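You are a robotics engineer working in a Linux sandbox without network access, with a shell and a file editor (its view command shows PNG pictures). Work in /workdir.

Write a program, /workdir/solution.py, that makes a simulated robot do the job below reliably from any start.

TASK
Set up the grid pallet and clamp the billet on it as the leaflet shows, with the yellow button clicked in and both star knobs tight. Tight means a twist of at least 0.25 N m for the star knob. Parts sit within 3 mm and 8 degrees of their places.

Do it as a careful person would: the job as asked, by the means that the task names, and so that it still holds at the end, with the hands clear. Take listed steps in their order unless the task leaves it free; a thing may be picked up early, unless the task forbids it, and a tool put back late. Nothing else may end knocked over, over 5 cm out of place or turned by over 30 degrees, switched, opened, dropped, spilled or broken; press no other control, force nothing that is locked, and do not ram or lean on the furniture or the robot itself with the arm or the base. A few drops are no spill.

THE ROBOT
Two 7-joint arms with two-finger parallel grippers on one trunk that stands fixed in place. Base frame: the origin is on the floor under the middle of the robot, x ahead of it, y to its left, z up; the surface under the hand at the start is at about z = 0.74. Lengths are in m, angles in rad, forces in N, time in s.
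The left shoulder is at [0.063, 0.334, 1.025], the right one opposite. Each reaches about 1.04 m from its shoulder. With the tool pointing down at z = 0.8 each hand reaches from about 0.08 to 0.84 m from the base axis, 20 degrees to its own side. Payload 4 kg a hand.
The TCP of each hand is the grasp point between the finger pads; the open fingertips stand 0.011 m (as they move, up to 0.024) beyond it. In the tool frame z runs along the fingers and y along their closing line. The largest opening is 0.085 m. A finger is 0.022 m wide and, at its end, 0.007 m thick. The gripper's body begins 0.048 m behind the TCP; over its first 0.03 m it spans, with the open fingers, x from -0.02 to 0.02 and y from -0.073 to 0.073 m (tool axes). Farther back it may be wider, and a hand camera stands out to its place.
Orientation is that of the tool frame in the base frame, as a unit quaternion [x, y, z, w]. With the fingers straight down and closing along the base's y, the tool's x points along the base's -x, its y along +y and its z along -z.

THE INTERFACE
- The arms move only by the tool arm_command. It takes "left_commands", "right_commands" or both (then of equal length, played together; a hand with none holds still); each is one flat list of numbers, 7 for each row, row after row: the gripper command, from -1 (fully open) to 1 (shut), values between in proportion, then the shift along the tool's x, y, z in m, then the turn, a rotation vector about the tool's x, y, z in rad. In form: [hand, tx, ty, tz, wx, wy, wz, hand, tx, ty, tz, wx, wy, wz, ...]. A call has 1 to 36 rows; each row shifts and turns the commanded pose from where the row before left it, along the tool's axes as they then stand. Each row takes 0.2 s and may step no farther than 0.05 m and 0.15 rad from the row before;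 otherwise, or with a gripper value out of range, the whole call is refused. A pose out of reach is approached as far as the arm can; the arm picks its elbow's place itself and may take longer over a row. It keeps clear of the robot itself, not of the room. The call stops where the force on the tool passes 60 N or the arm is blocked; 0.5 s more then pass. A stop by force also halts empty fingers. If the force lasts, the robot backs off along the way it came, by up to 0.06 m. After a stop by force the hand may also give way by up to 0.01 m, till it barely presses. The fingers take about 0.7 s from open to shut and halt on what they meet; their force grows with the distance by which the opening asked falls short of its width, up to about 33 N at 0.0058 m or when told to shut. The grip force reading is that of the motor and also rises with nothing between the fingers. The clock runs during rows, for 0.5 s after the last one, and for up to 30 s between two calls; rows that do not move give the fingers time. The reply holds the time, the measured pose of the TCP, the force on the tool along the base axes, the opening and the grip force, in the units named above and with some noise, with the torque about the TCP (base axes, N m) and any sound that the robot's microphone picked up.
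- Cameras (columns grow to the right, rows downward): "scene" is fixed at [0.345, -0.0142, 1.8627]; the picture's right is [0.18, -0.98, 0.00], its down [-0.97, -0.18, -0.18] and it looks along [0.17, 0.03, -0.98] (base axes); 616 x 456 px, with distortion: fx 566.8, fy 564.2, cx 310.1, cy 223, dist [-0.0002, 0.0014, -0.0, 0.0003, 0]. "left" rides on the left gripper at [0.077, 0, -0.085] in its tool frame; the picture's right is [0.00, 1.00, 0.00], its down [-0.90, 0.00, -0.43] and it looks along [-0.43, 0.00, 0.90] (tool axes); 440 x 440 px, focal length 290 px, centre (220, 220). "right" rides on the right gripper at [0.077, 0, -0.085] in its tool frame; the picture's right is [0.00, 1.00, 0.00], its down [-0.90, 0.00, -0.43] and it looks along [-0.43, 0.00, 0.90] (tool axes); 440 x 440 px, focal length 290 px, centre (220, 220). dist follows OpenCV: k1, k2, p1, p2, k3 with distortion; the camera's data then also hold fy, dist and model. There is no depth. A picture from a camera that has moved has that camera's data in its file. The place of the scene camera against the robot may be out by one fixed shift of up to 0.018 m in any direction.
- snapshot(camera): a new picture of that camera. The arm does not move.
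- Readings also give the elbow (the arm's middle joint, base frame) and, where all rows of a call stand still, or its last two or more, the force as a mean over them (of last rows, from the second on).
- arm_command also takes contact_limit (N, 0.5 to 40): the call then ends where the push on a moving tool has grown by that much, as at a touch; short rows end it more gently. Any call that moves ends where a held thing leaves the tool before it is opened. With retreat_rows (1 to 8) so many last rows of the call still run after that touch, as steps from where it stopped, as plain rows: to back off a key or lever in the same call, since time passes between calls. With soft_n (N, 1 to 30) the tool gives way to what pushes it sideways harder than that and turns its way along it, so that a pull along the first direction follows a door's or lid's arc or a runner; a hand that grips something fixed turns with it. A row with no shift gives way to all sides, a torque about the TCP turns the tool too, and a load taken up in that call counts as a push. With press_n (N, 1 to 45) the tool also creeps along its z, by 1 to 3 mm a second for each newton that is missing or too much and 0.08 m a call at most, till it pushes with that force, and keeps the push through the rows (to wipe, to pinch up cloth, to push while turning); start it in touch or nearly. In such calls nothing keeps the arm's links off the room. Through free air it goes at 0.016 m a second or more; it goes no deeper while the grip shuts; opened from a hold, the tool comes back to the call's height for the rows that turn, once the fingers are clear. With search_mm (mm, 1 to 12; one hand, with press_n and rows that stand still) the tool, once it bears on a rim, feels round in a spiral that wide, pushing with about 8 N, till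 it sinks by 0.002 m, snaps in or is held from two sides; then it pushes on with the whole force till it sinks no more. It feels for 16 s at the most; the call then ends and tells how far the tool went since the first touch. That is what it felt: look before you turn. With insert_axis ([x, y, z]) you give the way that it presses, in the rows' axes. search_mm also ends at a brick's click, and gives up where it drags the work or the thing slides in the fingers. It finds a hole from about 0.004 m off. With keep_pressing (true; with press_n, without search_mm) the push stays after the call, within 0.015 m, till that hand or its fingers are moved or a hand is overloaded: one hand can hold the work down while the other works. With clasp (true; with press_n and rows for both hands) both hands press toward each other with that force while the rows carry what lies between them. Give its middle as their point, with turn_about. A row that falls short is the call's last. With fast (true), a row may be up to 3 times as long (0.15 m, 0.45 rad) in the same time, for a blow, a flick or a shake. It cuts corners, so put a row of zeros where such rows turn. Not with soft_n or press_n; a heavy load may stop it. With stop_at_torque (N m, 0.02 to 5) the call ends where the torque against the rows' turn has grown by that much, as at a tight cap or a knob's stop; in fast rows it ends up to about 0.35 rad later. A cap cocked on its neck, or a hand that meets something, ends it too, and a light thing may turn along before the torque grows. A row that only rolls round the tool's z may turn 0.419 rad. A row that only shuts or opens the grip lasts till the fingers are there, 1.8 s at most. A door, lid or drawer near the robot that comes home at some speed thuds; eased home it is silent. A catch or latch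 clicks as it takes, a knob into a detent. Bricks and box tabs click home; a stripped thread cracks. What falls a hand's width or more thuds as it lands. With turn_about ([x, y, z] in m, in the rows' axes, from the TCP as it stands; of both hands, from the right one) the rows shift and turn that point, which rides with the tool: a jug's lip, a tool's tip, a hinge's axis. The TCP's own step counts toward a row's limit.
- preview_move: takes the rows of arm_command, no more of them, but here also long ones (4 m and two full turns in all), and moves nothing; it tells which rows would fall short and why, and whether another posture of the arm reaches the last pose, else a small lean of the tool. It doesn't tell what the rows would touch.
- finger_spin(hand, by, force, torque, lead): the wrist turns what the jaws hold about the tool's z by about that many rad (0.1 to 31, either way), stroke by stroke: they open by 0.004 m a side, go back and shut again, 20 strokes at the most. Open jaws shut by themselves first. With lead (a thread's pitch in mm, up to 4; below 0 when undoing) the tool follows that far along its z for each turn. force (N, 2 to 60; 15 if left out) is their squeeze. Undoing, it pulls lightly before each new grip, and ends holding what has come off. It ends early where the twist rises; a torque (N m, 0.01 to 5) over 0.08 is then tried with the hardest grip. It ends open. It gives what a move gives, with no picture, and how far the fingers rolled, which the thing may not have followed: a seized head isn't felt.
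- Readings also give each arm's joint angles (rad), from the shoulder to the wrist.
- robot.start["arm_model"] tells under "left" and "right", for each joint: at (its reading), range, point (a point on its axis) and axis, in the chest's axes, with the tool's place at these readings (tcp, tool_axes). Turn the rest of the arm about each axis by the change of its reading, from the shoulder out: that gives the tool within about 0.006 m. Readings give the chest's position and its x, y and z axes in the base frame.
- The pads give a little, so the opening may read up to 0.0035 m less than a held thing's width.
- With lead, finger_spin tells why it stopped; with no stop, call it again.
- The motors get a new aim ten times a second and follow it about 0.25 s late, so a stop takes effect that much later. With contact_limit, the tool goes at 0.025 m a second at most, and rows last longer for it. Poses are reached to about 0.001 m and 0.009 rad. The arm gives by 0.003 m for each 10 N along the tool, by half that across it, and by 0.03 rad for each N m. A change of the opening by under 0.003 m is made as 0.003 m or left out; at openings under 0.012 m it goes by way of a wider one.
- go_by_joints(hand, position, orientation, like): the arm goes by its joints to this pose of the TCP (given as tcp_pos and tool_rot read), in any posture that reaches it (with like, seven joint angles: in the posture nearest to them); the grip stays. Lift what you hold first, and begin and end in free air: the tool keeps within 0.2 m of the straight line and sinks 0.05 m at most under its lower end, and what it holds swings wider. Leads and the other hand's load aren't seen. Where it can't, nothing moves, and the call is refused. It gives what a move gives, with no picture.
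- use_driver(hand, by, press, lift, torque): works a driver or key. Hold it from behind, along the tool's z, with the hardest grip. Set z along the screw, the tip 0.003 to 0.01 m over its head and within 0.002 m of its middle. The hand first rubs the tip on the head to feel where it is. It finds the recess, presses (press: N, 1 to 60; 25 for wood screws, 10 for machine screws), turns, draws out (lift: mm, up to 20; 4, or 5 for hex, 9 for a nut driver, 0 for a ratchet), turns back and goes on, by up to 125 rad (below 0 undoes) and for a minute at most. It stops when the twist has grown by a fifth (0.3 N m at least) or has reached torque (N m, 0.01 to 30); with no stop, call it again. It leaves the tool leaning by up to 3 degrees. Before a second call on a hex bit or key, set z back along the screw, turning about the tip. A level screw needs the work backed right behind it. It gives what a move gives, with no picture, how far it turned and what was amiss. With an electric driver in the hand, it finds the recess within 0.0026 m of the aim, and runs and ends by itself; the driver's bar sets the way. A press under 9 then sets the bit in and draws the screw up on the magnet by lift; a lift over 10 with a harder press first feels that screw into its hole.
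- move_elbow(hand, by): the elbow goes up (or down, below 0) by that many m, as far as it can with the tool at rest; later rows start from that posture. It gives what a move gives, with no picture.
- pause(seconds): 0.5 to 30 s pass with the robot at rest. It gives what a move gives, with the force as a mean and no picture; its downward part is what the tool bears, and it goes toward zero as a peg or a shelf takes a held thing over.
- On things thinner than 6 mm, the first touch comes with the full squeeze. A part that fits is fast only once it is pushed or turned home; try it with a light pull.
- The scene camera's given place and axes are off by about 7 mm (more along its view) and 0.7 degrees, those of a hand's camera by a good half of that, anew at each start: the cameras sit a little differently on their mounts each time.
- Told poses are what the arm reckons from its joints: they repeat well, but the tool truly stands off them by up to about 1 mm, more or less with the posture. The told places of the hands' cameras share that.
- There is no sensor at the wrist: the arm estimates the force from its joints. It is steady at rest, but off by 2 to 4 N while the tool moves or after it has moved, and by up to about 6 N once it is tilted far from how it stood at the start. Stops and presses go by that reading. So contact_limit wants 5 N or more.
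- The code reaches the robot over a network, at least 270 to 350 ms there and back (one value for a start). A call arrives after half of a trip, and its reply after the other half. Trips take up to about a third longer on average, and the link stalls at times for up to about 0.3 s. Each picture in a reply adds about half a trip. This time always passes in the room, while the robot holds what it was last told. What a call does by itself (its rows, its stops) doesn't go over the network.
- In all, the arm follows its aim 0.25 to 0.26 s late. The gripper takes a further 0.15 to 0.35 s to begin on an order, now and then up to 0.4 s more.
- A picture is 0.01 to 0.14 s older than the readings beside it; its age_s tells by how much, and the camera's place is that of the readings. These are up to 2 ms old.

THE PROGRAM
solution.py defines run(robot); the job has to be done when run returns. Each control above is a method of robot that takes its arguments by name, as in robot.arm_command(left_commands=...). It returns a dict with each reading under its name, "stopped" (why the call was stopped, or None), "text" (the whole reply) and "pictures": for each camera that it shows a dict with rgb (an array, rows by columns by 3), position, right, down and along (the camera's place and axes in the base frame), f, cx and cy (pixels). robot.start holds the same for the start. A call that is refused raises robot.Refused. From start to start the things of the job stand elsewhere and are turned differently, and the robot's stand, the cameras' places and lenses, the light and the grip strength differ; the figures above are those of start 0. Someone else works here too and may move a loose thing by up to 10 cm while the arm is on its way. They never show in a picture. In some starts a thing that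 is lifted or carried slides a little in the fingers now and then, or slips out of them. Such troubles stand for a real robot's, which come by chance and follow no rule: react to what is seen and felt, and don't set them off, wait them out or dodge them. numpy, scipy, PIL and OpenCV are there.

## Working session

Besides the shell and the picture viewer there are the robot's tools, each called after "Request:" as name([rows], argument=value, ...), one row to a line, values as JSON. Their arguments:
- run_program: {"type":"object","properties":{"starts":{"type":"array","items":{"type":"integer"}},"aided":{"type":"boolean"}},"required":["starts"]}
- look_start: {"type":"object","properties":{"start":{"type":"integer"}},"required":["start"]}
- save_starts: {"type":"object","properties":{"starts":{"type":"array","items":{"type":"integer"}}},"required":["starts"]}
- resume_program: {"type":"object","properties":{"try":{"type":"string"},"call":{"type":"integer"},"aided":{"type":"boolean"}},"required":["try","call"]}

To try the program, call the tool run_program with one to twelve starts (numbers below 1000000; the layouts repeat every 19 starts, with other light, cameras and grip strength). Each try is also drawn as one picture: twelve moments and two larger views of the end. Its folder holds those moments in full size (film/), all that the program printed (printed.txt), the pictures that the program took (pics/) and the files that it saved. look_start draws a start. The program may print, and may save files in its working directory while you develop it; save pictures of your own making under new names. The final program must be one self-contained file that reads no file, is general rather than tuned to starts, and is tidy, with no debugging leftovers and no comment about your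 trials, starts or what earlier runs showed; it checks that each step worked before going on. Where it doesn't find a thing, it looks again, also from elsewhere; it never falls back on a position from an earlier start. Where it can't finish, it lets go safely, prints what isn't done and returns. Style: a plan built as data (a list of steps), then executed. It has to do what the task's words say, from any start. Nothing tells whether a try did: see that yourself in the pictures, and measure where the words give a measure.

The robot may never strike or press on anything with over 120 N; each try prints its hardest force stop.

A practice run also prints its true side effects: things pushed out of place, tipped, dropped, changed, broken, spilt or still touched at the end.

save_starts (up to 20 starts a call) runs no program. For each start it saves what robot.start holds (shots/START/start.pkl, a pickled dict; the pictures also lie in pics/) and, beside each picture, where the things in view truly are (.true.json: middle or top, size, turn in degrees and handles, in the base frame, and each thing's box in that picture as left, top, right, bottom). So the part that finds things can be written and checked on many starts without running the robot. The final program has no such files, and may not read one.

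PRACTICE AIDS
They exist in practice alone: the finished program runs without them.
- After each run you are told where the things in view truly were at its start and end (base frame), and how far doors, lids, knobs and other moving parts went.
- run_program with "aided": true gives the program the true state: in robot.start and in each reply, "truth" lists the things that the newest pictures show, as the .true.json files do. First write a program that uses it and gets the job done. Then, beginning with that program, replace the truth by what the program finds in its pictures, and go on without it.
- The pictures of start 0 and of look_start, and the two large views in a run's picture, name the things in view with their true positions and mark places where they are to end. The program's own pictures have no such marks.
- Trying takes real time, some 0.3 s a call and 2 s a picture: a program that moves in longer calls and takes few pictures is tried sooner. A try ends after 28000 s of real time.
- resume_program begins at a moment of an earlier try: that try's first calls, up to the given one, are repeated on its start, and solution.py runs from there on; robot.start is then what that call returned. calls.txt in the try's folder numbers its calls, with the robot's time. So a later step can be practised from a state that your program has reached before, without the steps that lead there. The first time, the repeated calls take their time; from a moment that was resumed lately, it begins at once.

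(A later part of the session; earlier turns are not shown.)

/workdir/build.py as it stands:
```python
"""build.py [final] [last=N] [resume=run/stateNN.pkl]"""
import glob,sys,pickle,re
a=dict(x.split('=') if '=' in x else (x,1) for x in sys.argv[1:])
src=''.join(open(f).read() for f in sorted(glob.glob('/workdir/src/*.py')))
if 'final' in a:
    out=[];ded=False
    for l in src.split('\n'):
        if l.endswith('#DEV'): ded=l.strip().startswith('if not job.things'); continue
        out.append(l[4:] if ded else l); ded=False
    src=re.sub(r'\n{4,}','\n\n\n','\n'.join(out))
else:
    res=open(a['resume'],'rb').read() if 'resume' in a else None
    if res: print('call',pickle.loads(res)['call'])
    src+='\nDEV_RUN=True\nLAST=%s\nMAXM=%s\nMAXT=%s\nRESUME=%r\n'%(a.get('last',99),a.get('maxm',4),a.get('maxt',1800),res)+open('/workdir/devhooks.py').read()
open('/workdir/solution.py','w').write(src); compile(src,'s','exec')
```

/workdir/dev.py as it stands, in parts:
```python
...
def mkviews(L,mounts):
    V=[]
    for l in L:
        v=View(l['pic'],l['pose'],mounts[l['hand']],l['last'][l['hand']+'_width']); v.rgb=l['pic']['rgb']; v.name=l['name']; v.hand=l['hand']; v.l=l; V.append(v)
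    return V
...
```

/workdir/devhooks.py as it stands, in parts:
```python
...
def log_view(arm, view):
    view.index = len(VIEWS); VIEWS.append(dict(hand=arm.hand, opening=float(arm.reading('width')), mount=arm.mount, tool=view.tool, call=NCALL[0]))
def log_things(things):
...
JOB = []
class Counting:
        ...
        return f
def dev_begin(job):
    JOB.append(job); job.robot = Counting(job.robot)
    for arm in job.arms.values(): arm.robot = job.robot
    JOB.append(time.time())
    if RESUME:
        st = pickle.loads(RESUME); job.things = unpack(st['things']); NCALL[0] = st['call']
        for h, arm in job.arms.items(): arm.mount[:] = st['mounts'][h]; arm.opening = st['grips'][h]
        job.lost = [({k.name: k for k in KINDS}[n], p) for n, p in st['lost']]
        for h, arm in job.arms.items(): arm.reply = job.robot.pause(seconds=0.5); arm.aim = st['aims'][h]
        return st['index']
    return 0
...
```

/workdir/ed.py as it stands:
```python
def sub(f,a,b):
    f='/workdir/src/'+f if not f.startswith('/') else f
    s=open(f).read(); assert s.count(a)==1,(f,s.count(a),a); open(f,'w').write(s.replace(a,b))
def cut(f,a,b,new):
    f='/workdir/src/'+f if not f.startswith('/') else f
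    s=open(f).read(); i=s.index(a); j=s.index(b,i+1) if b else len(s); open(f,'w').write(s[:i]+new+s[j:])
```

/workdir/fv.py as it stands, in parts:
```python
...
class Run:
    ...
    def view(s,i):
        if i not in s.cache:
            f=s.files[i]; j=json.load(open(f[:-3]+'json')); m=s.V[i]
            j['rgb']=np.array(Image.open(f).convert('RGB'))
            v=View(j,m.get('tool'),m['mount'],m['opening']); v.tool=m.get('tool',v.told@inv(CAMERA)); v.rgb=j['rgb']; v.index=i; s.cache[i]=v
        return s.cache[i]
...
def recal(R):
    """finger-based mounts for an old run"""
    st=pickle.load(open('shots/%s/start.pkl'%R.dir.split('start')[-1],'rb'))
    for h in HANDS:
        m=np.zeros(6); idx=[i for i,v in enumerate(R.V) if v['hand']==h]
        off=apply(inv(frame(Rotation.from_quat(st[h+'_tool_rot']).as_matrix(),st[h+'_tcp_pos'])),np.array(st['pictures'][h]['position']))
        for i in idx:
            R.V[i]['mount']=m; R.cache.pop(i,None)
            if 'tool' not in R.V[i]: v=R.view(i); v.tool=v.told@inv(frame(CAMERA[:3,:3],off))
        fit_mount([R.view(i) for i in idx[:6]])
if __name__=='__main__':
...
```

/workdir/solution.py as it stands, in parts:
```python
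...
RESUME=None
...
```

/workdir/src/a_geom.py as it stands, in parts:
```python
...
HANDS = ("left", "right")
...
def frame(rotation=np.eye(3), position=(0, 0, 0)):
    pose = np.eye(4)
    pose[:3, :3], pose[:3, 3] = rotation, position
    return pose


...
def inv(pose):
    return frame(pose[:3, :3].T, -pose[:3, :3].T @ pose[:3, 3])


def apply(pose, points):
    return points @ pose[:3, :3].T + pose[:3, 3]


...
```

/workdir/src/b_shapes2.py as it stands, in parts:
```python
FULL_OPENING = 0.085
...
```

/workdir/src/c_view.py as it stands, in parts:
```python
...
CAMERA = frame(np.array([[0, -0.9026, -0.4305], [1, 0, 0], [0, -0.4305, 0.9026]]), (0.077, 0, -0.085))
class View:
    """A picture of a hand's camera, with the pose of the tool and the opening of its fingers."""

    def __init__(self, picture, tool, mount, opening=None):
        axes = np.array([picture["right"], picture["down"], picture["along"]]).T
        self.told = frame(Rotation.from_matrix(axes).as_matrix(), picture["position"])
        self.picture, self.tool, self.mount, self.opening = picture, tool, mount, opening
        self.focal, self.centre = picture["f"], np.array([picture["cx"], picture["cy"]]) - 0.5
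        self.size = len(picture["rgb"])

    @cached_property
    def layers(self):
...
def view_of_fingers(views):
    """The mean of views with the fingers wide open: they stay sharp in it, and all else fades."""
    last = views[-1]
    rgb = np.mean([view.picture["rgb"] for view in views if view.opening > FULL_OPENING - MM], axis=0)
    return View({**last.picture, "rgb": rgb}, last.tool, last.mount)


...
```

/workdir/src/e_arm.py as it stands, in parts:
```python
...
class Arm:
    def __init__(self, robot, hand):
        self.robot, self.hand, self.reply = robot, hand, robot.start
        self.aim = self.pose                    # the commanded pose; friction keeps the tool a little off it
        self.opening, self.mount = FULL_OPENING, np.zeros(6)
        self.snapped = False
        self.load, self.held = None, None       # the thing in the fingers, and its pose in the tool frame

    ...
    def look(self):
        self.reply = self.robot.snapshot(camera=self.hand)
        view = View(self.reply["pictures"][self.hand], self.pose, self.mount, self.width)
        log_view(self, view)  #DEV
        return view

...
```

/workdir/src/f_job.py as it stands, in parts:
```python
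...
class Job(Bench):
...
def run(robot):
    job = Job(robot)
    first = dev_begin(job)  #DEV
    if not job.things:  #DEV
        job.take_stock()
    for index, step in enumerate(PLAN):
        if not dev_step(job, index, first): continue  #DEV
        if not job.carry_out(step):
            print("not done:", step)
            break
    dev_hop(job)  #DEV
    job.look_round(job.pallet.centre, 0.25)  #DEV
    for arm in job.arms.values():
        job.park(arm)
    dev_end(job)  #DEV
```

```bash
cd /workdir; export OMP_NUM_THREADS=1 OPENBLAS_NUM_THREADS=1; python3 - <<'E'
from ed import *
sub('e_arm.py','''        self.reply = self.robot.snapshot(camera=self.hand)
        view = View(self.reply["pictures"][self.hand], self.pose, self.mount, self.width)''','''        view = View(self.robot.snapshot(camera=self.hand)["pictures"][self.hand], self.lens, self.mount, self.width)''')
sub('e_arm.py','''        self.opening, self.mount = FULL_OPENING, np.zeros(6)
''','''        self.opening = FULL_OPENING
        # Where the camera is said to be in the tool frame, and how far it is found to be off.
        self.lens = apply(inv(self.pose), np.array(robot.start["pictures"][hand]["position"]))
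        self.mount = np.zeros(6)
''')
sub('c_view.py','''    """A picture of a hand's camera, with the pose of the tool and the opening of its fingers."""

    def __init__(self, picture, tool, mount, opening=None):''','''    """A picture of a hand's camera, with the camera's place on the tool and the opening of the fingers."""

    def __init__(self, picture, lens, mount, opening=None):''')
sub('c_view.py','''        self.picture, self.tool, self.mount, self.opening = picture, tool, mount, opening
''','''        self.tool = self.told @ inv(frame(CAMERA[:3, :3], lens))
        self.picture, self.lens, self.mount, self.opening = picture, lens, mount, opening
''')
sub('c_view.py','last.tool, last.mount)','last.lens, last.mount)')
sub('f_job.py','''    job = Job(robot)
''','''    robot = dev_robot(robot)  #DEV
    job = Job(robot)
''')
D='/workdir/devhooks.py'
sub(D,"tool=view.tool","lens=view.lens")
sub(D,'''    JOB.append(job); job.robot = Counting(job.robot)
    for arm in job.arms.values(): arm.robot = job.robot
''','''    JOB.append(job)
''')
sub(D,'def dev_begin','''def dev_robot(robot):
    r = Counting(robot)
    if RESUME:
        r.start = robot.pause(seconds=0.5); r.start['pictures'] = {h: dict(position=(0, 0, 0)) for h in HANDS}
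    return r
def dev_begin''')
sub(D,"NCALL[0] = st['call']","NCALL[0] = st['call'] + 1")
sub(D,"arm.reply = job.robot.pause(seconds=0.5); arm.aim = st['aims'][h]","arm.aim = st['aims'][h]; arm.lens = st['lens'][h]")
sub(D,"aims={","lens={h: a.lens for h, a in job.arms.items()}, aims={")
sub('/workdir/fv.py',"v=View(j,m.get('tool'),m['mount'],m['opening']); v.tool=m.get('tool',v.told@inv(CAMERA));","v=View(j,m.get('lens',CAMERA[:3,3]),m['mount'],m['opening']);")
sub('/workdir/fv.py',"            if 'tool' not in R.V[i]: v=R.view(i); v.tool=v.told@inv(frame(CAMERA[:3,:3],off))\n","            R.V[i]['lens']=off\n")
sub('/workdir/dev.py',"View(l['pic'],l['pose'],","View(l['pic'],CAMERA[:3,3],")
E
python3 build.py maxm=3 maxt=1500
```

```text
(no output)
```

Request:
run_program(starts=[2])

```text
start 2: the program ran to its end; ended at 757 s after 389 calls; force stops 0; side effects: none; picture: runs/015_start2/film.png
truly, at the start (base frame, m): grid pallet middle [0.569, -0.073, 0.788], turned -92.0 degrees; rest pad middle [0.435, 0.15, 0.751], turned -173.0 degrees; rest pad middle [0.484, 0.243, 0.751], turned 73.0 degrees; rest pad middle [0.34, 0.082, 0.751], turned -16.0 degrees; rest pad middle [0.402, 0.014, 0.751], turned 65.0 degrees; stop pin middle [0.351, -0.256, 0.76], turned -126.0 degrees; stop pin middle [0.689, -0.292, 0.76], turned -16.0 degrees; stop pin middle [0.6, -0.229, 0.76], turned 38.0 degrees; heel post middle [0.485, 0.297, 0.764], turned 37.0 degrees; heel post middle [0.339, 0.039, 0.764], turned -36.0 degrees; aluminium billet middle [0.397, -0.109, 0.752], turned -159.0 degrees; side jaw middle [0.738, -0.397, 0.755], turned -22.0 degrees; strap clamp middle [0.515, 0.113, 0.747], turned 120.0 degrees; thick washer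 middle [0.739, 0.208, 0.744], turned -58.0 degrees; strap clamp middle [0.811, 0.153, 0.747], turned 53.0 degrees; thick washer middle [0.543, 0.384, 0.744], turned -60.0 degrees
truly, at the end (base frame, m): grid pallet middle [0.57, -0.075, 0.788], turned -92.0 degrees; rest pad middle [0.543, -0.043, 0.766], turned -164.0 degrees; rest pad middle [0.541, -0.103, 0.766], turned 82.0 degrees; rest pad middle [0.57, -0.104, 0.766], turned 30.0 degrees; rest pad middle [0.572, -0.044, 0.766], turned 113.0 degrees; stop pin middle [0.543, -0.014, 0.775], turned 10.0 degrees; stop pin middle [0.6, -0.106, 0.775], turned -17.0 degrees; stop pin middle [0.62, -0.051, 0.773], turned 76.0 degrees; heel post middle [0.568, -0.165, 0.778], turned -32.0 degrees; heel post middle [0.574, 0.016, 0.778], turned -36.0 degrees; aluminium billet middle [0.397, -0.109, 0.752], turned -159.0 degrees; side jaw middle [0.738, -0.397, 0.755], turned -22.0 degrees; strap clamp middle [0.515, 0.113, 0.747], turned 120.0 degrees; thick washer middle [0.739, 0.208, 0.744], turned -58.0 degrees; strap clamp middle [0.811, 0.153, 0.747], turned 53.0 degrees; thick washer middle [0.543, 0.384, 0.744], turned -60.0 degrees
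heel post on G3: the heel post slipped out of the fingers
button on G5: the pallet isn't where it was
button on G5: the pallet isn't where it was
button on G5: the button isn't where it was
not done: button on G5
```

```bash
cd /workdir; ls; ls runs | tail -5; wc src/*; ls runs/015_start2 | head -50
```

```text
base.py
build.py
cal.py
cal0.npy
cal0.py
data.py
dbg.py
dbg2.py
det.py
dev.py
devhooks.py
dims.py
e1.py
e2.py
e3.py
e4.py
ed.py
fd.py
fg.py
fg2.py
fv.py
k0.py
kin.py
lf.py
m0.py
mounts.pkl
off.py
pics
pl.py
runs
sheet.py
shots
solution.py
src
src_old1
start0
t1.py
t10.py
t11.py
t2.py
t3.py
t4.py
t5.py
t6.py
t7.py
t8.py
t9.py
tri.py
v
014_start0
014_start2
014_start4
014_start6
015_start2
   93   307  2362 src/a_geom.py
   89   504  3981 src/b_shapes.py
   42   312  1924 src/b_shapes2.py
  211  1367 11336 src/c_view.py
   31   229  1800 src/c_view2.py
  214  1384 10697 src/c_view3.py
  103   699  5779 src/d_reach.py
  163  1074  8383 src/d_route.py
  186  1007  8619 src/e_arm.py
  462  2250 21606 src/f_job.py
 1594  9133 76487 total
calls.txt
film
film.png
fits.pkl
log.txt
pics
printed.txt
solution.py
state00.pkl
state01.pkl
state02.pkl
state03.pkl
state04.pkl
state05.pkl
state06.pkl
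state07.pkl
state08.pkl
state08b.pkl
state09.pkl
state09b.pkl
state09c.pkl
state09d.pkl
state09e.pkl
state99.pkl
```

```bash
cd /workdir; cat src/f_job.py
```

```text
# ---------------------------------------------------------------- the plan

class Step(NamedTuple):
    kind: Kind
    place: str
    seat: np.ndarray        # the part's pose on the pallet
    way: np.ndarray         # its last stretch, as offsets from the seat in the pallet's axes (mm)
    finish: str = ""        # what makes it fast

    def __str__(self):
        return f"{self.kind.name} on {self.place}"


def step_at(kind, name, height=0.0, yaw=0.0, way=((0, 0, PEG + 2.5),), finish=""):
    return Step(kind, name, flat(*GRID[name] * MM, height * MM, yaw), np.array(way), finish)


PLAN = [
    *(step_at(PAD, name) for name in ("C3", "E3", "C2", "E2")),
    *(step_at(PIN, name) for name in ("B2", "C4", "E4")),
    *(step_at(POST, name) for name in ("A3", "G3")),
    step_at(BUTTON, "G5", finish="click"),
    Step(BILLET, "the pads", flat(0, -7.5 * MM, 12 * MM), np.array([(1, -3, 61), (2, -3, 1.5), (-0.5, 0.7, 1.5)])),
    Step(JAW, "C1 and E1", flat(0, -60 * MM, 0), np.array([(0, -3, 26), (0, -3, PEG + 2.5), (0, 0, PEG + 2.5)])),
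    *(step_at(STRAP, name, 36, yaw, [(0, 0, 36.5)]) for name, yaw in zip(STUDS, (0, np.pi))),
    *(step_at(WASHER, name, 50, way=[(0, 0, 22.5)]) for name in STUDS),
    *(step_at(KNOB, name, 70, way=[(0, 0, 2.5)], finish="tighten") for name in STUDS),
]


# ---------------------------------------------------------------- keeping track of the table

SURVEY = {"right": (-0.08, -0.3, -0.52), "left": (0.42, 0.22, 0.02)}
ON_TABLE = np.diag([0.005, 0.005, 0.002, 0.005, 0.005, 0.1])
AT_REST = np.diag([0.01, 0.01, 0.002, 0.015, 0.015, 0.3])
IN_HAND = np.diag([0.0012, 0.0008, 0.0008, 0.01, 0.04, 0.01])


class Bench:
    """The two arms, and what their cameras have found on the table."""

    def __init__(self, robot):
        self.robot = robot
        self.arms = {hand: Arm(robot, hand) for hand in HANDS}
        self.things = []
        self.lost = []          # kinds of which a thing has gone, and where it was last
        self.shunned = []       # poses of the tool that have failed

    @property
    def pallet(self):
        return self.things[0]

    def besides(self, thing):
        return [other for other in self.things if other is not thing]

    def lacking(self, kind):
        return kind.count - sum(thing.kind is kind for thing in self.things)

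    def lose(self, thing):
        self.things.remove(thing)
        self.lost.append((thing.kind, thing.centre))

    def relief(self, arm):
        return Relief(self.besides(arm.load), TABLE_Z + 0.03)

    def park(self, arm):
        if not is_near(arm.aim, PARK[arm.hand], 0.03, 0.2):
            arm.travel(PARK[arm.hand], self.relief(arm))

    def take_arm(self, hand):
        """The arm of that hand, with the other one out of its way."""
        for arm in self.arms.values():
            if arm.hand != hand:
                self.park(arm)
        return self.arms[hand]

    def look_at(self, arm, point, yaw, tilt, distance=0.2):
        """A view of a point from the free and easy pose that is most like the one asked for."""
        options = np.array(list(product(np.arange(-12, 12) * np.pi / 12, np.arange(-2, 5) * 0.2, (0, 0.05, 0.12))))
        tools = np.array([aimed(point, yaw + turn, tilt + lean, distance + back) for turn, lean, back in options])
        costs = strain(posture(arm.hand, tools)) + abs(options) @ [1, 2, 6] + sum(2 * alike(tools, old) for old in self.shunned)
        relief, points = self.relief(arm), arm.points
        for index in np.argsort(costs)[:np.isfinite(costs).sum()]:
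            if relief.gaps(tools[[index]], points)[0, -1] > CLEARANCE:
                arm.travel(tools[index], relief)
                return arm.look()
        raise Mishap(f"the {arm.hand} hand can't look at {point.round(2)}")

    def look_round(self, point, distance, hand=None):
        """Views of a point from three sides."""
        arm = self.take_arm(hand or HANDS[int(point[1] < 0)])
        arm.opening = FULL_OPENING
        ahead = np.arctan2(*(point - SHOULDER[arm.hand])[1::-1])
        views = []
        for turn, tilt in ((1.4, 0.2), (0, 0.6), (-1.4, 0.2)):
            with suppress(Mishap):
                views.append(self.look_at(arm, point, ahead + turn, tilt, distance))
        return views

    def survey(self, yaw=0.0, height=1.16, rows=((0.5, 0.3), (0.7, 0.42))):
        """Views of the whole table."""
        views = []
        for hand, ys in SURVEY.items():
            arm = self.take_arm(hand) if self.things else self.arms[hand]
            arm.opening = FULL_OPENING
            for (x, tilt), order in zip(rows, (1, -1, 1)):
                for y in ys[::order]:
                    with suppress(Mishap):
                        arm.travel(aimed(np.array([x, y, height]), yaw, tilt, 0), self.relief(arm))
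                    views.append(arm.look())
            self.park(arm)
        return views

    def find_pallet(self, views):
        """Finds the pallet anew; what is mounted on it goes along."""
        found = []
        find_missing(PALLET, views, found)
        if found and self.things:
            self.move_pallet(found[0].pose)
        self.things = self.things or found
        return bool(found)

    def move_pallet(self, pose):
        move = pose @ inv(self.pallet.pose)
        for thing in self.things:
            if thing.placed or thing is self.pallet:
                thing.pose = move @ thing.pose

    def take_stock(self):
        """Calibrates both cameras on the fingers and the pallet, and finds everything."""
        views = self.survey()
        for arm in self.arms.values():
            fit_mount([view for view in views if view.mount is arm.mount])
        if not self.find_pallet(views):
            views += self.survey(0.4, 1.1, ((0.42, 0.2), (0.62, 0.2)))
            if not self.find_pallet(views):
                raise Mishap("the pallet isn't to be seen")
        find_missing(LEAFLET, views, self.things)
        views += self.look_round(self.pallet.centre, 0.27)
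        for arm in sorted(self.arms.values(), key=lambda arm: arm.mount is views[-1].mount):
            own = [view for view in views if view.mount is arm.mount]
            log("fingers", arm.hand, arm.mount * 1000)  #DEV
            self.pallet.pose = fit(PALLET.shape, self.pallet.pose, own, ON_TABLE, (6, 4, 3, 2, 1.5),
                                   mount=arm.mount, fingers=view_of_fingers(own)).pose
            log("calibrated", arm.hand, arm.mount * 1000, self.pallet.pose[:3, 3] * 1000)  #DEV
        del self.things[1:]
        for kind in KINDS:
            find_missing(kind, views, self.things)
        log_things(self.things)  #DEV
        for kind in KINDS:
            self.look_closer(kind, views)

    def look_closer(self, kind, views, most=3):
        """Goes to the spots that may be a lacking thing of this kind."""
        visited = []
        while self.lacking(kind) and len(visited) < most:
            point = next_spot(kind, views, self.things, visited, 0.05)
            if point is None:
                break
            visited.append(point)
            close = self.look_round(point, 0.16 + 1.5 * kind.shape.radius)
            find_missing(kind, close, self.things)
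            log("closer", kind.name, point, "lacking", self.lacking(kind), [v.index for v in close])  #DEV

    def search_for(self, kind, point=None):
        """Looks for a lacking thing where it was last, then all over the table, then from other sides."""
        lacking = self.lacking(kind)
        rounds = [self.survey, partial(self.survey, 0.5, 1.05, ((0.38, 0.2), (0.55, 0.2), (0.72, 0.3)))]
        if point is not None:
            rounds.insert(0, partial(self.look_round, np.r_[point[:2], TABLE_Z], 0.3))
        for look in rounds if lacking else ():
            views = look()
            find_missing(kind, views, self.things)
            if self.lacking(kind) == lacking:
                self.look_closer(kind, views)
            log("search", kind.name, point, "lacking", self.lacking(kind), [v.index for v in views])  #DEV
            if self.lacking(kind) < lacking:
                log_things(self.things[-1:])  #DEV
                return True
        return False

    def refit_pallet(self, views):
        match = fit(PALLET.shape, self.pallet.pose, views, ON_TABLE, (10, 7, 5, 3, 2, 1.5), self.things[1:])
        log_fit("pallet", PALLET, self.pallet.pose, match, views)  #DEV
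        if match.support < FOUND:
            self.lost.append((PALLET, self.pallet.centre))
            raise Mishap("the pallet isn't where it was")
        self.move_pallet(match.pose)

    def refit_load(self, arm, view):
        """Measures where the held part sits in the fingers; it may have slid down."""
        thing, pose, others = arm.load, view.tool @ arm.held, self.besides(arm.load)
        freedom = IN_HAND @ np.kron(np.eye(2), view.tool[:3, :3].T)
        match = fit(thing.shape, pose, [view], freedom, (5, 4, 3, 2, 1.5), others)
        if match.support < 0.55 or not is_near(match.pose, pose, 1.8 * MM, 0.06):
            log_fit("held first", thing.kind, pose, match, [view], view.tool)  #DEV
            freedom = np.r_[freedom, [[0, 0, 0.005, 0, 0, 0]], 4 * freedom[4:5]]
            slid = [fit(thing.shape, raised(pose, -slide), [view], freedom, (6, 4, 3, 2, 1.5), others)
                    for slide in (0.001, 0.004, 0.007, 0.01)]
            match = max(match, *slid, key=lambda other: other.support)
        log_fit("held", thing.kind, pose, match, [view], view.tool)  #DEV
        if match.support > 0.4:
            thing.pose, arm.held = match.pose, inv(view.tool) @ match.pose


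# ---------------------------------------------------------------- doing the steps

class Job(Bench):
    def plan(self, step):
        """The loose part that is easiest to bring to the step's place, and its first hop."""
        kind, grips = step.kind, grips_of(step.kind)
        usable = kind is not KNOB or (grips.poses[:, 2, 2] < -0.999) & (abs(grips.poses[:, 0, 3]) < MM)
        goal = Station(kind, self.pallet.pose @ step.seat, self.shunned, drop=4 * MM * (kind in (PAD, BUTTON)), usable=usable)
        loose = [thing for thing in self.things if thing.kind is kind and not thing.placed]
        strays = [thing for thing in loose if self.pallet.holds(np.r_[thing.centre[:2], TABLE_Z + 0.01], 0)]
        sources = {thing: Station(kind, thing.pose, self.shunned, np.inf) for thing in strays[:1] or loose}
        reliefs = {thing: Relief(self.besides(thing), min(TABLE_Z, thing.corners[:, 2].min())) for thing in sources}
        plans = []
        for direct in (True, False):
            stops = [] if direct else stops_for(kind, self.pallet, Relief(self.things), self.shunned)
            for thing in sorted(sources, key=lambda thing: (sources[thing].picking + goal.putting).min()):
                hop = first_hop(sources[thing], goal, stops, reliefs[thing])
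                plans += [(thing, hop)] if hop else []
                if hop and hop.cost < HOP_COST + 1.2:
                    break
            if any(hop.cost < 2 * HOP_COST + 1 for _, hop in plans):
                break
        if not plans:
            for thing in sources:
                self.lose(thing)
            raise Mishap(f"no way to bring a {kind.name} there")
        return min(plans, key=lambda plan: plan[1].cost)

    def sight(self, thing, views):
        """Measures a thing anew in close views."""
        others = self.besides(thing)
        seen = recognise(thing.kind, thing.centre, views, others, 0.008)
        match = max((fit(thing.shape, pose, views, AT_REST, others=others) for pose in (seen.pose, thing.pose)),
                    key=lambda match: match.evidence)
        log_fit("sight", thing.kind, thing.pose, match, views)  #DEV
        if match.support < 0.42:
            self.lose(thing)
            raise Mishap(f"the {thing.kind.name} isn't where it was")
        thing.pose = match.pose

    def pick_up(self, arm, thing, hop):
        planned = hop.source @ hop.grip
        yaw, tilt, _ = tool_angles(planned[:3, :3])
        arm.opening = opening_for(hop.width)
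        views = [self.look_at(arm, thing.centre, yaw, 0.05 if tilt > 0.25 else 0.45, 0.17 + thing.shape.radius)]
        relief = self.relief(arm)
        arm.travel(arm.clear_above(planned, relief), relief)
        views.append(arm.look())
        self.sight(thing, views)
        thing.pose = like_pose(thing.kind, thing.pose, hop.source)
        tool = thing.pose @ hop.grip
        if not is_near(tool, planned, 0.006, 0.2):
            raise Mishap(f"the {thing.kind.name} lies otherwise than it seemed")
        over = raised(tool, thing.corners[:, 2].max() - apply(tool, arm.points)[:, 2].min() + 3 * MM)
        if not arm.feel([raised(tool, arm.aim[2, 3] - tool[2, 3]), over]):
            arm.home_in(over, min(0.8 * MM, (arm.opening - hop.width) / 4))
            arm.feel([tool])
        if arm.pose[2, 3] > tool[2, 3] + 2.5 * MM:
            raise Mishap(f"the fingers met something beside the {thing.kind.name}", tool)
        arm.set_opening(0)
        if abs(arm.width - hop.width + MM) > 4 * MM:
            arm.set_opening(opening_for(hop.width))
            raise Mishap(f"the grip on the {thing.kind.name} failed", tool)
        held = inv(arm.pose) @ thing.pose
        off_centre = apply(held, thing.shape.centre) - apply(inv(hop.grip), thing.shape.centre)
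        arm.load, arm.held = thing, shifted(held, -Y * off_centre[1])
        arm.follow([raised(arm.aim, 0.014)], 0.005)
        arm.follow([arm.clear_above(arm.aim, self.relief(arm))], 0.015)

    def let_go(self, arm):
        """Opens the fingers a little and draws them up."""
        arm.load = None
        arm.set_opening(opening_for(arm.width + MM))
        arm.follow([arm.clear_above(arm.aim, self.relief(arm))], 0.015)

    def lower(self, arm, pose, drop=0.0):
        """Sets the load down on the table, or wherever it comes to bear."""
        relief, tool = self.relief(arm), raised(pose, drop) @ inv(arm.held)
        arm.travel(arm.clear_above(tool, relief), relief)
        self.refit_load(arm, arm.look())
        tool = raised(pose, drop or -2 * MM) @ inv(arm.held)
        arm.feel([raised(tool, arm.aim[2, 3] - tool[2, 3]), tool], force=6)

    def seat(self, arm, hop, step):
        """Brings the load along the step's way into its seat."""
        seat = inv(self.pallet.pose) @ hop.target

        def tool_at(offset):
            return self.pallet.pose @ shifted(seat, np.multiply(offset, MM)) @ inv(arm.held)

        def measure():
            view = arm.look()
            self.refit_load(arm, view)
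            self.refit_pallet([view])

        def is_seated():
            log("seated at", (arm.pose - tool_at([0, 0, 0]))[:3, 3] * 1000)  #DEV
            return arm.pose[2, 3] < tool_at([0, 0, 3.5 + hop.drop / MM / 2])[2, 3]

        relief, start = self.relief(arm), step.way[0] + [0, 0, 4]
        arm.travel(arm.clear_above(tool_at(start), relief), relief)
        measure()
        if arm.feel([raised(tool_at(start), arm.aim[2, 3] - tool_at(start)[2, 3]), tool_at(start)]):
            raise Mishap(f"the {step.kind.name} met something on its way down", arm.pose)
        for _ in range(3):
            measure()
            for offset in step.way:
                arm.feel([tool_at(offset)], force=8)
            if len(step.way) == 1:
                arm.home_in(tool_at(step.way[-1]))
            arm.feel([tool_at([*step.way[-1][:2], hop.drop / MM or -1])], 0.002, 6)
            if not is_seated():
                arm.press(12, 8)
            if not is_seated():
                arm.press(8, search_mm=3)
            if is_seated():
                return
            arm.follow([raised(arm.aim, tool_at(start)[2, 3] - arm.aim[2, 3]), tool_at(start)], 0.01)
        raise Mishap(f"the {step.kind.name} doesn't go in", arm.pose)

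    def confirm(self, arm, thing, step):
        """Looks whether a part sits in its seat, and again from other sides in case of doubt."""
        views = [arm.look()]
        for freedom, tolerance in ((SLIDE, 2 * MM), (FREE, 3 * MM)):
            self.refit_pallet(views)
            expected = like_pose(thing.kind, self.pallet.pose @ step.seat, thing.pose)
            match = fit(thing.shape, expected, views, freedom, (8, 6, 4, 3, 2, 1.5), self.besides(thing))
            log_fit("placed", thing.kind, expected, match, views)  #DEV
            if match.support > 0.45 and is_near(like_pose(thing.kind, match.pose, expected), expected, tolerance, 0.1):
                thing.pose, thing.placed = expected, True
                return
            if freedom is SLIDE:
                views += self.look_round(thing.centre, 0.18, arm.hand)
        self.sight(thing, views)
        raise Mishap(f"the {thing.kind.name} doesn't sit right")

    def tighten(self, arm):
        for _ in range(4):
            arm.reply = self.robot.finger_spin(hand=arm.hand, by=31, force=20, torque=0.4, lead=1.25)
            arm.aim, arm.opening = arm.pose, arm.width
            log_move(arm, arm.aim, 0, {"spin": 1})  #DEV
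            if arm.reply["stopped"]:
                break

    def click(self, thing):
        top = apply(thing.pose, Z * 0.015)
        options = [(hand, frame(tool_rotation(yaw, tilt), top)) for hand in HANDS
                   for yaw in np.arange(24) * np.pi / 12 for tilt in (0, 0.25, 0.5, 0.75)]
        options = [(hand, shifted(tool, -tool[:3, :3] @ [-0.009 * (tool[2, 0] > 0.1), 0, fingertip(0)])) for hand, tool in options]
        relief = Relief(self.besides(thing))
        hand, tool = min(options, key=lambda option: strain(posture(*option)) + 3 * option[1][2, 0] + relief.crowding(option[1][None], 0)[0])
        arm = self.take_arm(hand)
        arm.set_opening(0)
        relief = self.relief(arm)
        arm.travel(arm.clear_above(tool, relief), relief)
        arm.feel([raised(tool, -0.003)], force=6)
        log("click touch", (arm.pose - tool)[:3, 3] * 1000)  #DEV
        arm.press(35, 8)
        arm.follow([arm.clear_above(tool, relief)], 0.015)
        return arm

    def hop(self, step):
        """Moves a part one hop nearer to the step's place; tells whether the step is done."""
        thing, hop = self.plan(step)
        log_hop(step, thing, hop)  #DEV
        arm = self.take_arm(hop.hand)
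        try:
            self.pick_up(arm, thing, hop)
            if hop.last:
                self.seat(arm, hop, step)
            else:
                self.lower(arm, hop.target, hop.drop)
            if hop.last and step.finish == "tighten":
                arm.load = None
                self.tighten(arm)
                thing.pose = arm.pose @ arm.held
            self.let_go(arm)
            if hop.last and step.finish == "tighten":
                thing.placed = True
            elif hop.last:
                if step.finish == "click":
                    arm = self.click(thing)
                self.confirm(arm, thing, step)
            else:
                thing.pose = hop.target
        except Mishap as mishap:
            self.note(step, mishap)
            self.recover(arm, hop.source)
        return thing.placed

    def note(self, step, mishap):
        print(f"{step}: {mishap}")
        log_mishap(mishap)  #DEV
        if mishap.tool is not None:
            self.shunned.append(mishap.tool)

    def recover(self, arm, source):
        """Frees the hand after a mishap: a load that it still holds goes back where it came from."""
        with suppress(Mishap):
            arm.feel([arm.clear_above(arm.aim, self.relief(arm))], force=20)
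            if arm.load:
                self.lower(arm, source)
                self.let_go(arm)
        if arm.load and arm.width < 4 * MM:
            self.lose(arm.load)
            arm.load = None
            arm.feel([arm.clear_above(arm.aim, self.relief(arm))], force=20)
        elif arm.load:
            arm.feel([raised(arm.aim, -0.2)])
            self.let_go(arm)

    def carry_out(self, step):
        for _ in range(10):
            if dev_hop(self): return False  #DEV
            try:
                while self.lost:
                    kind, point = self.lost.pop()
                    if kind is PALLET:
                        self.find_pallet(self.survey())
                    else:
                        self.search_for(kind, point)
                if all(thing.placed for thing in self.things if thing.kind is step.kind):
                    if not self.search_for(step.kind):
                        print(f"{step}: no {step.kind.name} is to be seen")
                        return False
                if self.hop(step):
                    return True
            except Mishap as mishap:
                self.note(step, mishap)
        return False


def like_pose(kind, pose, like):
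    """Of the poses in which a part looks the same as in this one, the one most like another."""
    if kind.symmetry == 0:
        return frame(turn_onto(like[:3, 2], pose[:3, 2]) @ like[:3, :3], pose[:3, 3])
    return max(pose @ spins_of(kind), key=lambda other: np.sum(other[:3, :3] * like[:3, :3]))


def run(robot):
    robot = dev_robot(robot)  #DEV
    job = Job(robot)
    first = dev_begin(job)  #DEV
    if not job.things:  #DEV
        job.take_stock()
    for index, step in enumerate(PLAN):
        if not dev_step(job, index, first): continue  #DEV
        if not job.carry_out(step):
            print("not done:", step)
            break
    dev_hop(job)  #DEV
    job.look_round(job.pallet.centre, 0.25)  #DEV
    for arm in job.arms.values():
        job.park(arm)
    dev_end(job)  #DEV
```

```bash
cd /workdir; cat src/e_arm.py; cat devhooks.py
```

```text
# ---------------------------------------------------------------- the arms

MAX_ROWS = 36
CLEARANCE = 0.016
PARK = {"left": frame(tool_rotation(0.4, 0.1), (0.42, 0.56, 1.04)),
        "right": frame(tool_rotation(-0.4, 0.1), (0.42, -0.56, 1.04))}


class Mishap(Exception):
    """Something didn't go as planned; the job can go on after a fresh look."""

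    def __init__(self, what, tool=None):
        super().__init__(what)
        self.tool = tool        # the pose of the tool that is to blame, if any


def raised(pose, height):
    return shifted(pose, Z * height)


def is_near(a, b, distance, angle):
    return np.linalg.norm(a[:3, 3] - b[:3, 3]) < distance and np.linalg.norm(rotvec(a[:3, :3].T @ b[:3, :3])) < angle


def between(a, b, share):
    move = inv(a) @ b
    return a @ frame(rot(share * rotvec(move[:3, :3])), share * move[:3, 3])


def aimed(point, yaw, tilt, distance):
    """The tool's pose that has the point in the middle of its camera's picture."""
    tool = frame(tool_rotation(yaw, tilt), point)
    return shifted(tool, -tool[:3, :3] @ apply(CAMERA, Z * distance))


def paths_between(start, end):
    """Ways from one pose to another: the yaw goes round either way, and the hand may straighten or draw in."""
    a, b = (np.r_[pose[:3, 3], tool_angles(pose[:3, :3])] for pose in (start, end))
    turn = wrap(b[3] - a[3])
    for yaw, straighten, draw_in in product((turn, turn - 2 * np.pi * np.sign(turn)), (0, 1), (0, 0.1, 0.2)):
        b[3] = a[3] + yaw
        count = int(max(np.linalg.norm(b[:3] - a[:3]) / 0.02, np.linalg.norm(b[3:] - a[3:]) / 0.07)
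                    + 6 * straighten + 60 * draw_in) // 2 * 2 + 2
        share = np.linspace(0, 1, count + 1)[:, None]
        points = a + (b - a) * share
        bulge = np.sin(np.pi * share)
        points[:, 4:] *= 1 - straighten * bulge
        points[:, :1] -= draw_in * bulge
        yield np.array([frame(tool_rotation(*point[3:]), point[:3]) for point in points])


class Arm:
    def __init__(self, robot, hand):
        self.robot, self.hand, self.reply = robot, hand, robot.start
        self.aim = self.pose                    # the commanded pose; friction keeps the tool a little off it
        self.opening = FULL_OPENING
        # Where the camera is said to be in the tool frame, and how far it is found to be off.
        self.lens = apply(inv(self.pose), np.array(robot.start["pictures"][hand]["position"]))
        self.mount = np.zeros(6)
        self.snapped = False
        self.load, self.held = None, None       # the thing in the fingers, and its pose in the tool frame

    def reading(self, name):
        return np.array(self.reply[f"{self.hand}_{name}"])

    @property
    def pose(self):
        return frame(Rotation.from_quat(self.reading("tool_rot")).as_matrix(), self.reading("tcp_pos"))

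    @property
    def width(self):
        return float(self.reading("width"))

    @property
    def joints(self):
        return self.reading("joint angles") * JOINT_SIGNS[self.hand]

    @property
    def points(self):
        """Points all over the hand and its load, in the tool frame."""
        points = hand_points(round(self.width / MM), round((self.width if self.load else self.opening) / MM))[::3]
        return np.r_[points, apply(self.held, self.load.shape.edges[:, :3])] if self.load else points

    def check_load(self):
        if self.load:
            self.load.pose = self.pose @ self.held
            if self.width < 4 * MM:
                raise Mishap(f"the {self.load.kind.name} slipped out of the fingers")

    def send(self, track, **options):
        """Plays the rows that lead through a track of poses; tells why the call was stopped, if it was."""
        track = [self.aim, *track]
        moves = [inv(a) @ b for a, b in zip(track, track[1:])]
        rows = [[1 - 2 * self.opening / FULL_OPENING, *move[:3, 3], *rotvec(move[:3, :3])] for move in moves]
        self.reply = self.robot.arm_command(**{f"{self.hand}_commands": np.round(rows, 7).ravel().tolist()}, **options)
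        log_move(self, track[-1], len(rows), options)  #DEV
        pose, stopped = self.pose, self.reply["stopped"]
        if "on the row's line" in self.reply["text"]:
            self.aim = min((between(a, b, share) for a, b in zip(track, track[1:]) for share in np.linspace(0, 1, 21)),
                           key=lambda aim: np.linalg.norm((aim - pose)[:3, 3]))
        elif stopped or "press_n" in options or not is_near(pose, track[-1], 0.004, 0.04):
            self.aim = pose
        else:
            self.aim = shifted(track[-1], 0.6 * (track[-1] is not track[0]) * (pose - track[-1])[:3, 3])
        self.snapped |= "heard: snap" in self.reply["text"]
        self.check_load()
        return stopped

    def follow(self, poses, step=0.049, **options):
        """Moves through the poses in straight lines; tells why it stopped short, if it did."""
        track = []
        for a, b in zip([self.aim, *poses], poses):
            move = inv(a) @ b
            count = int(max(np.linalg.norm(move[:3, 3]) / step, np.linalg.norm(rotvec(move[:3, :3])) / 0.145)) + 1
            track += [between(a, b, (row + 1) / count) for row in range(count)]
        while track:
            gap = inv(self.aim) @ track[0]
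            if not is_near(gap, np.eye(4), 0.0499, 0.149):
                track.insert(0, between(self.aim, track[0], 0.5))
                continue
            rows, track = track[:MAX_ROWS], track[MAX_ROWS:]
            if stopped := self.send(rows, **options):
                return stopped
        return None

    def feel(self, poses, step=0.005, force=7):
        """Moves gently; tells whether it touched something on the way."""
        return bool(self.follow(poses, step, contact_limit=force))

    def home_in(self, goal, tolerance=0.5 * MM):
        """Takes up what friction leaves between the tool and a goal that it has gone to."""
        for _ in range(5):
            if np.linalg.norm((self.pose - goal)[:2, 3]) > tolerance:
                self.follow([goal])

    def press(self, force, rows=3, **options):
        """Pushes straight down."""
        self.send([self.aim] * rows, press_n=force, insert_axis=(-self.aim[2, :3]).tolist(), **options)

    def set_opening(self, opening):
        self.opening = opening
        self.send([self.aim])

    def look(self):
        view = View(self.robot.snapshot(camera=self.hand)["pictures"][self.hand], self.lens, self.mount, self.width)
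        log_view(self, view)  #DEV
        return view

    def straighten(self):
        """Brings the elbow back on top, from where it drifts as the arm moves."""
        if abs(self.joints[2]) > 0.45:
            self.reply = self.robot.move_elbow(hand=self.hand, by=0.3)
            log("elbow", self.joints)  #DEV

    def clear_above(self, pose, relief):
        """The lowest pose, from this one upward, in which hand and load are clear of everything."""
        return raised(pose, max(0, CLEARANCE - relief.gaps(pose[None], self.points)[0, -1]))

    def travel(self, goal, relief):
        """Goes to a clear pose, as low as the relief allows and within the arm's reach."""
        self.straighten()
        best, least, points = None, np.inf, self.points
        for path in paths_between(self.aim, goal):
            if len(path) / 20 >= least:
                continue
            needed = path[:, 2, 3] + CLEARANCE - relief.gaps(path, points)[:, -1]
            apart = abs(np.subtract.outer(*[np.arange(len(path))] * 2))
            lifts = ((needed - 0.008 * (apart - 1).clip(0)).max(1) - path[:, 2, 3]).clip(0)
            path[:, 2, 3] += lifts
            angles = np.unwrap(posture(self.hand, path), axis=0)
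            angles[:, 6] += 2 * np.pi * np.round((self.joints[6] - angles[0, 6]) / (2 * np.pi))
            strains = np.minimum(strain(angles), 20)
            cost = len(path) / 20 + 4 * lifts.mean() + strains.mean() + strains[len(path) // 4:].max() / 2
            if cost < least:
                best, least = (path, lifts), cost
        path, lifts = best
        log("travel", len(path), least, lifts.max())  #DEV
        poses = [path[0]] * 2 * int(lifts[0] > 0.003) + list(path[2::2]) + [path[-1], goal] * int(lifts[-1] > MM)
        stopped = self.follow(poses)
        if not stopped and is_near(self.aim, goal, 0.04, 0.2) and not is_near(self.aim, goal, 0.004, 0.04):
            self.straighten()
            stopped = self.follow([goal], 0.01)
        if stopped or not is_near(self.pose, goal, 0.004, 0.04):
            raise Mishap(f"the {self.hand} hand didn't get there: {stopped or 'out of reach'}", goal)

# ---- development hooks
import pickle, time, os, sys
np.set_printoptions(precision=3, suppress=True, linewidth=220)
LOGF = open('log.txt', 'w') if DEV_RUN else sys.stdout
VIEWS, FITS = [], []
def fmt(a):
    if isinstance(a, (float, np.floating)): return '%.3f' % a
    return str(a)
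def log(*a):
    if a[0] in ('travel','elbow'): a = ('   c',) + a
    LOGF.write(' '.join(map(fmt, a)) + '\n'); LOGF.flush()
NCALL = [0]
def log_move(arm, goal, n, options):
    e = arm.pose
    o = {k: v for k, v in options.items() if k != 'insert_axis'}
    txt = arm.reply['text'].split('\n')
    extra = [l for l in txt if not l.startswith(('left_', 'right_', 'time_s', 'chest', 'left joints', 'right joints', 'left joint', 'right joint'))]
    log('   c%d t%.0f' % (NCALL[0], arm.reply['time_s']), arm.hand[0], 'n%d' % n, o or '', 'err', np.round((e - goal)[:3, 3] * 1000, 1), np.round(rotvec(e[:3, :3] @ goal[:3, :3].T) * 1000).astype(int), 'F', arm.reading('force').round(0), 'w%.1f' % (arm.reading('width') * 1000), 'q', arm.joints.round(1), ' | '.join(extra).replace('the force on the tool changed by as much as was asked','touch').split('; the commanded pose')[0].replace('stopped in row','row')[:400])
def log_view(arm, view):
    view.index = len(VIEWS); VIEWS.append(dict(hand=arm.hand, opening=float(arm.reading('width')), mount=arm.mount, lens=view.lens, call=NCALL[0]))
def log_things(things):
    for t in things: log('  ', t.kind.name, t.centre, 'tilt %.0f yaw %.0f s%.2f' % (np.degrees(np.arccos(t.pose[2, 2].clip(-1, 1))), np.degrees(yaw_of(t.pose)), t.support))
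def log_fit(label, kind, prior, match, views, axes=np.eye(4)):
    c = kind.shape.centre
    d = (apply(match.pose, c) - apply(prior, c)) @ axes[:3, :3]
    r = rotvec(match.pose[:3, :3] @ prior[:3, :3].T) @ axes[:3, :3]
    log(' fit#%d' % len(FITS), label, kind.name, 's%.2f' % match.support, 'd', (d * 1000).round(1), 'r', np.degrees(r).round(1))
    FITS.append(dict(label=label, kind=kind.name, prior=prior, pose=match.pose, views=[v.index for v in views], things=pack(JOB[0].things)))
    pickle.dump((VIEWS, FITS), open('fits.pkl', 'wb'))
def log_hop(step, thing, hop):
    log('HOP c%d' % NCALL[0], step.kind.name, step.place, hop.hand, 'last' if hop.last else 'stop', 'cost %.1f' % hop.cost, 'from', thing.centre, np.degrees(tool_angles((hop.source @ hop.grip)[:3, :3])).round(), 'to', hop.target[:3, 3], np.degrees(tool_angles((hop.target @ hop.grip)[:3, :3])).round(), 'w%.0f' % (hop.width * 1000))
def pack(things): return [(t.kind.name, t.pose, t.support, t.placed) for t in things]
def unpack(things): return [Thing({k.name: k for k in KINDS}[n], *r) for n, *r in things]
JOB = []
class Counting:
    def __init__(s, robot): s._r = robot
    def __getattr__(s, name):
        a = getattr(s._r, name)
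        if not callable(a) or name == 'Refused': return a
        def f(*args, **kw):
            NCALL[0] += 1
            return a(*args, **kw)
        return f
def dev_robot(robot):
    r = Counting(robot)
    if RESUME:
        r.start = robot.pause(seconds=0.5); r.start['pictures'] = {h: dict(position=(0, 0, 0)) for h in HANDS}
    return r
def dev_begin(job):
    JOB.append(job)
    JOB.append(time.time())
    if RESUME:
        st = pickle.loads(RESUME); job.things = unpack(st['things']); NCALL[0] = st['call'] + 1
        for h, arm in job.arms.items(): arm.mount[:] = st['mounts'][h]; arm.opening = st['grips'][h]
        job.lost = [({k.name: k for k in KINDS}[n], p) for n, p in st['lost']]
        for h, arm in job.arms.items(): arm.aim = st['aims'][h]; arm.lens = st['lens'][h]
        return st['index']
    return 0
INDEX = [0, 0]
def dev_step(job, index, first):
    if index < first or index >= LAST: return False
    log('STEP', index, 'call', NCALL[0], 'real %.0f' % (time.time() - JOB[1]))
    INDEX[:] = index, 0; MISHAPS[0] = 0
    return True
def dev_hop(job):
    pickle.dump(dict(things=pack(job.things), call=NCALL[0], index=INDEX[0], mounts={h: a.mount for h, a in job.arms.items()}, grips={h: a.opening for h, a in job.arms.items()}, lens={h: a.lens for h, a in job.arms.items()}, aims={h: a.aim for h, a in job.arms.items()}, lost=[(k.name, p) for k, p in job.lost]), open('state%02d%s.pkl' % (INDEX[0], 'abcdefghijklmnopqrstuvwxyz'[INDEX[1]] if INDEX[1] else ''), 'wb'))
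    INDEX[1] += 1
    return MISHAPS[0] >= MAXM or time.time() - JOB[1] > MAXT
MISHAPS = [0]
def log_mishap(m):
    log('MISHAP', m); MISHAPS[0] += 1
def dev_end(job):
    log('END real %.0f' % (time.time() - JOB[1]))
    pickle.dump(dict(things=pack(job.things), mounts={h: a.mount for h, a in job.arms.items()}), open('state99.pkl', 'wb'))
    pickle.dump((VIEWS, FITS), open('fits.pkl', 'wb'))
```

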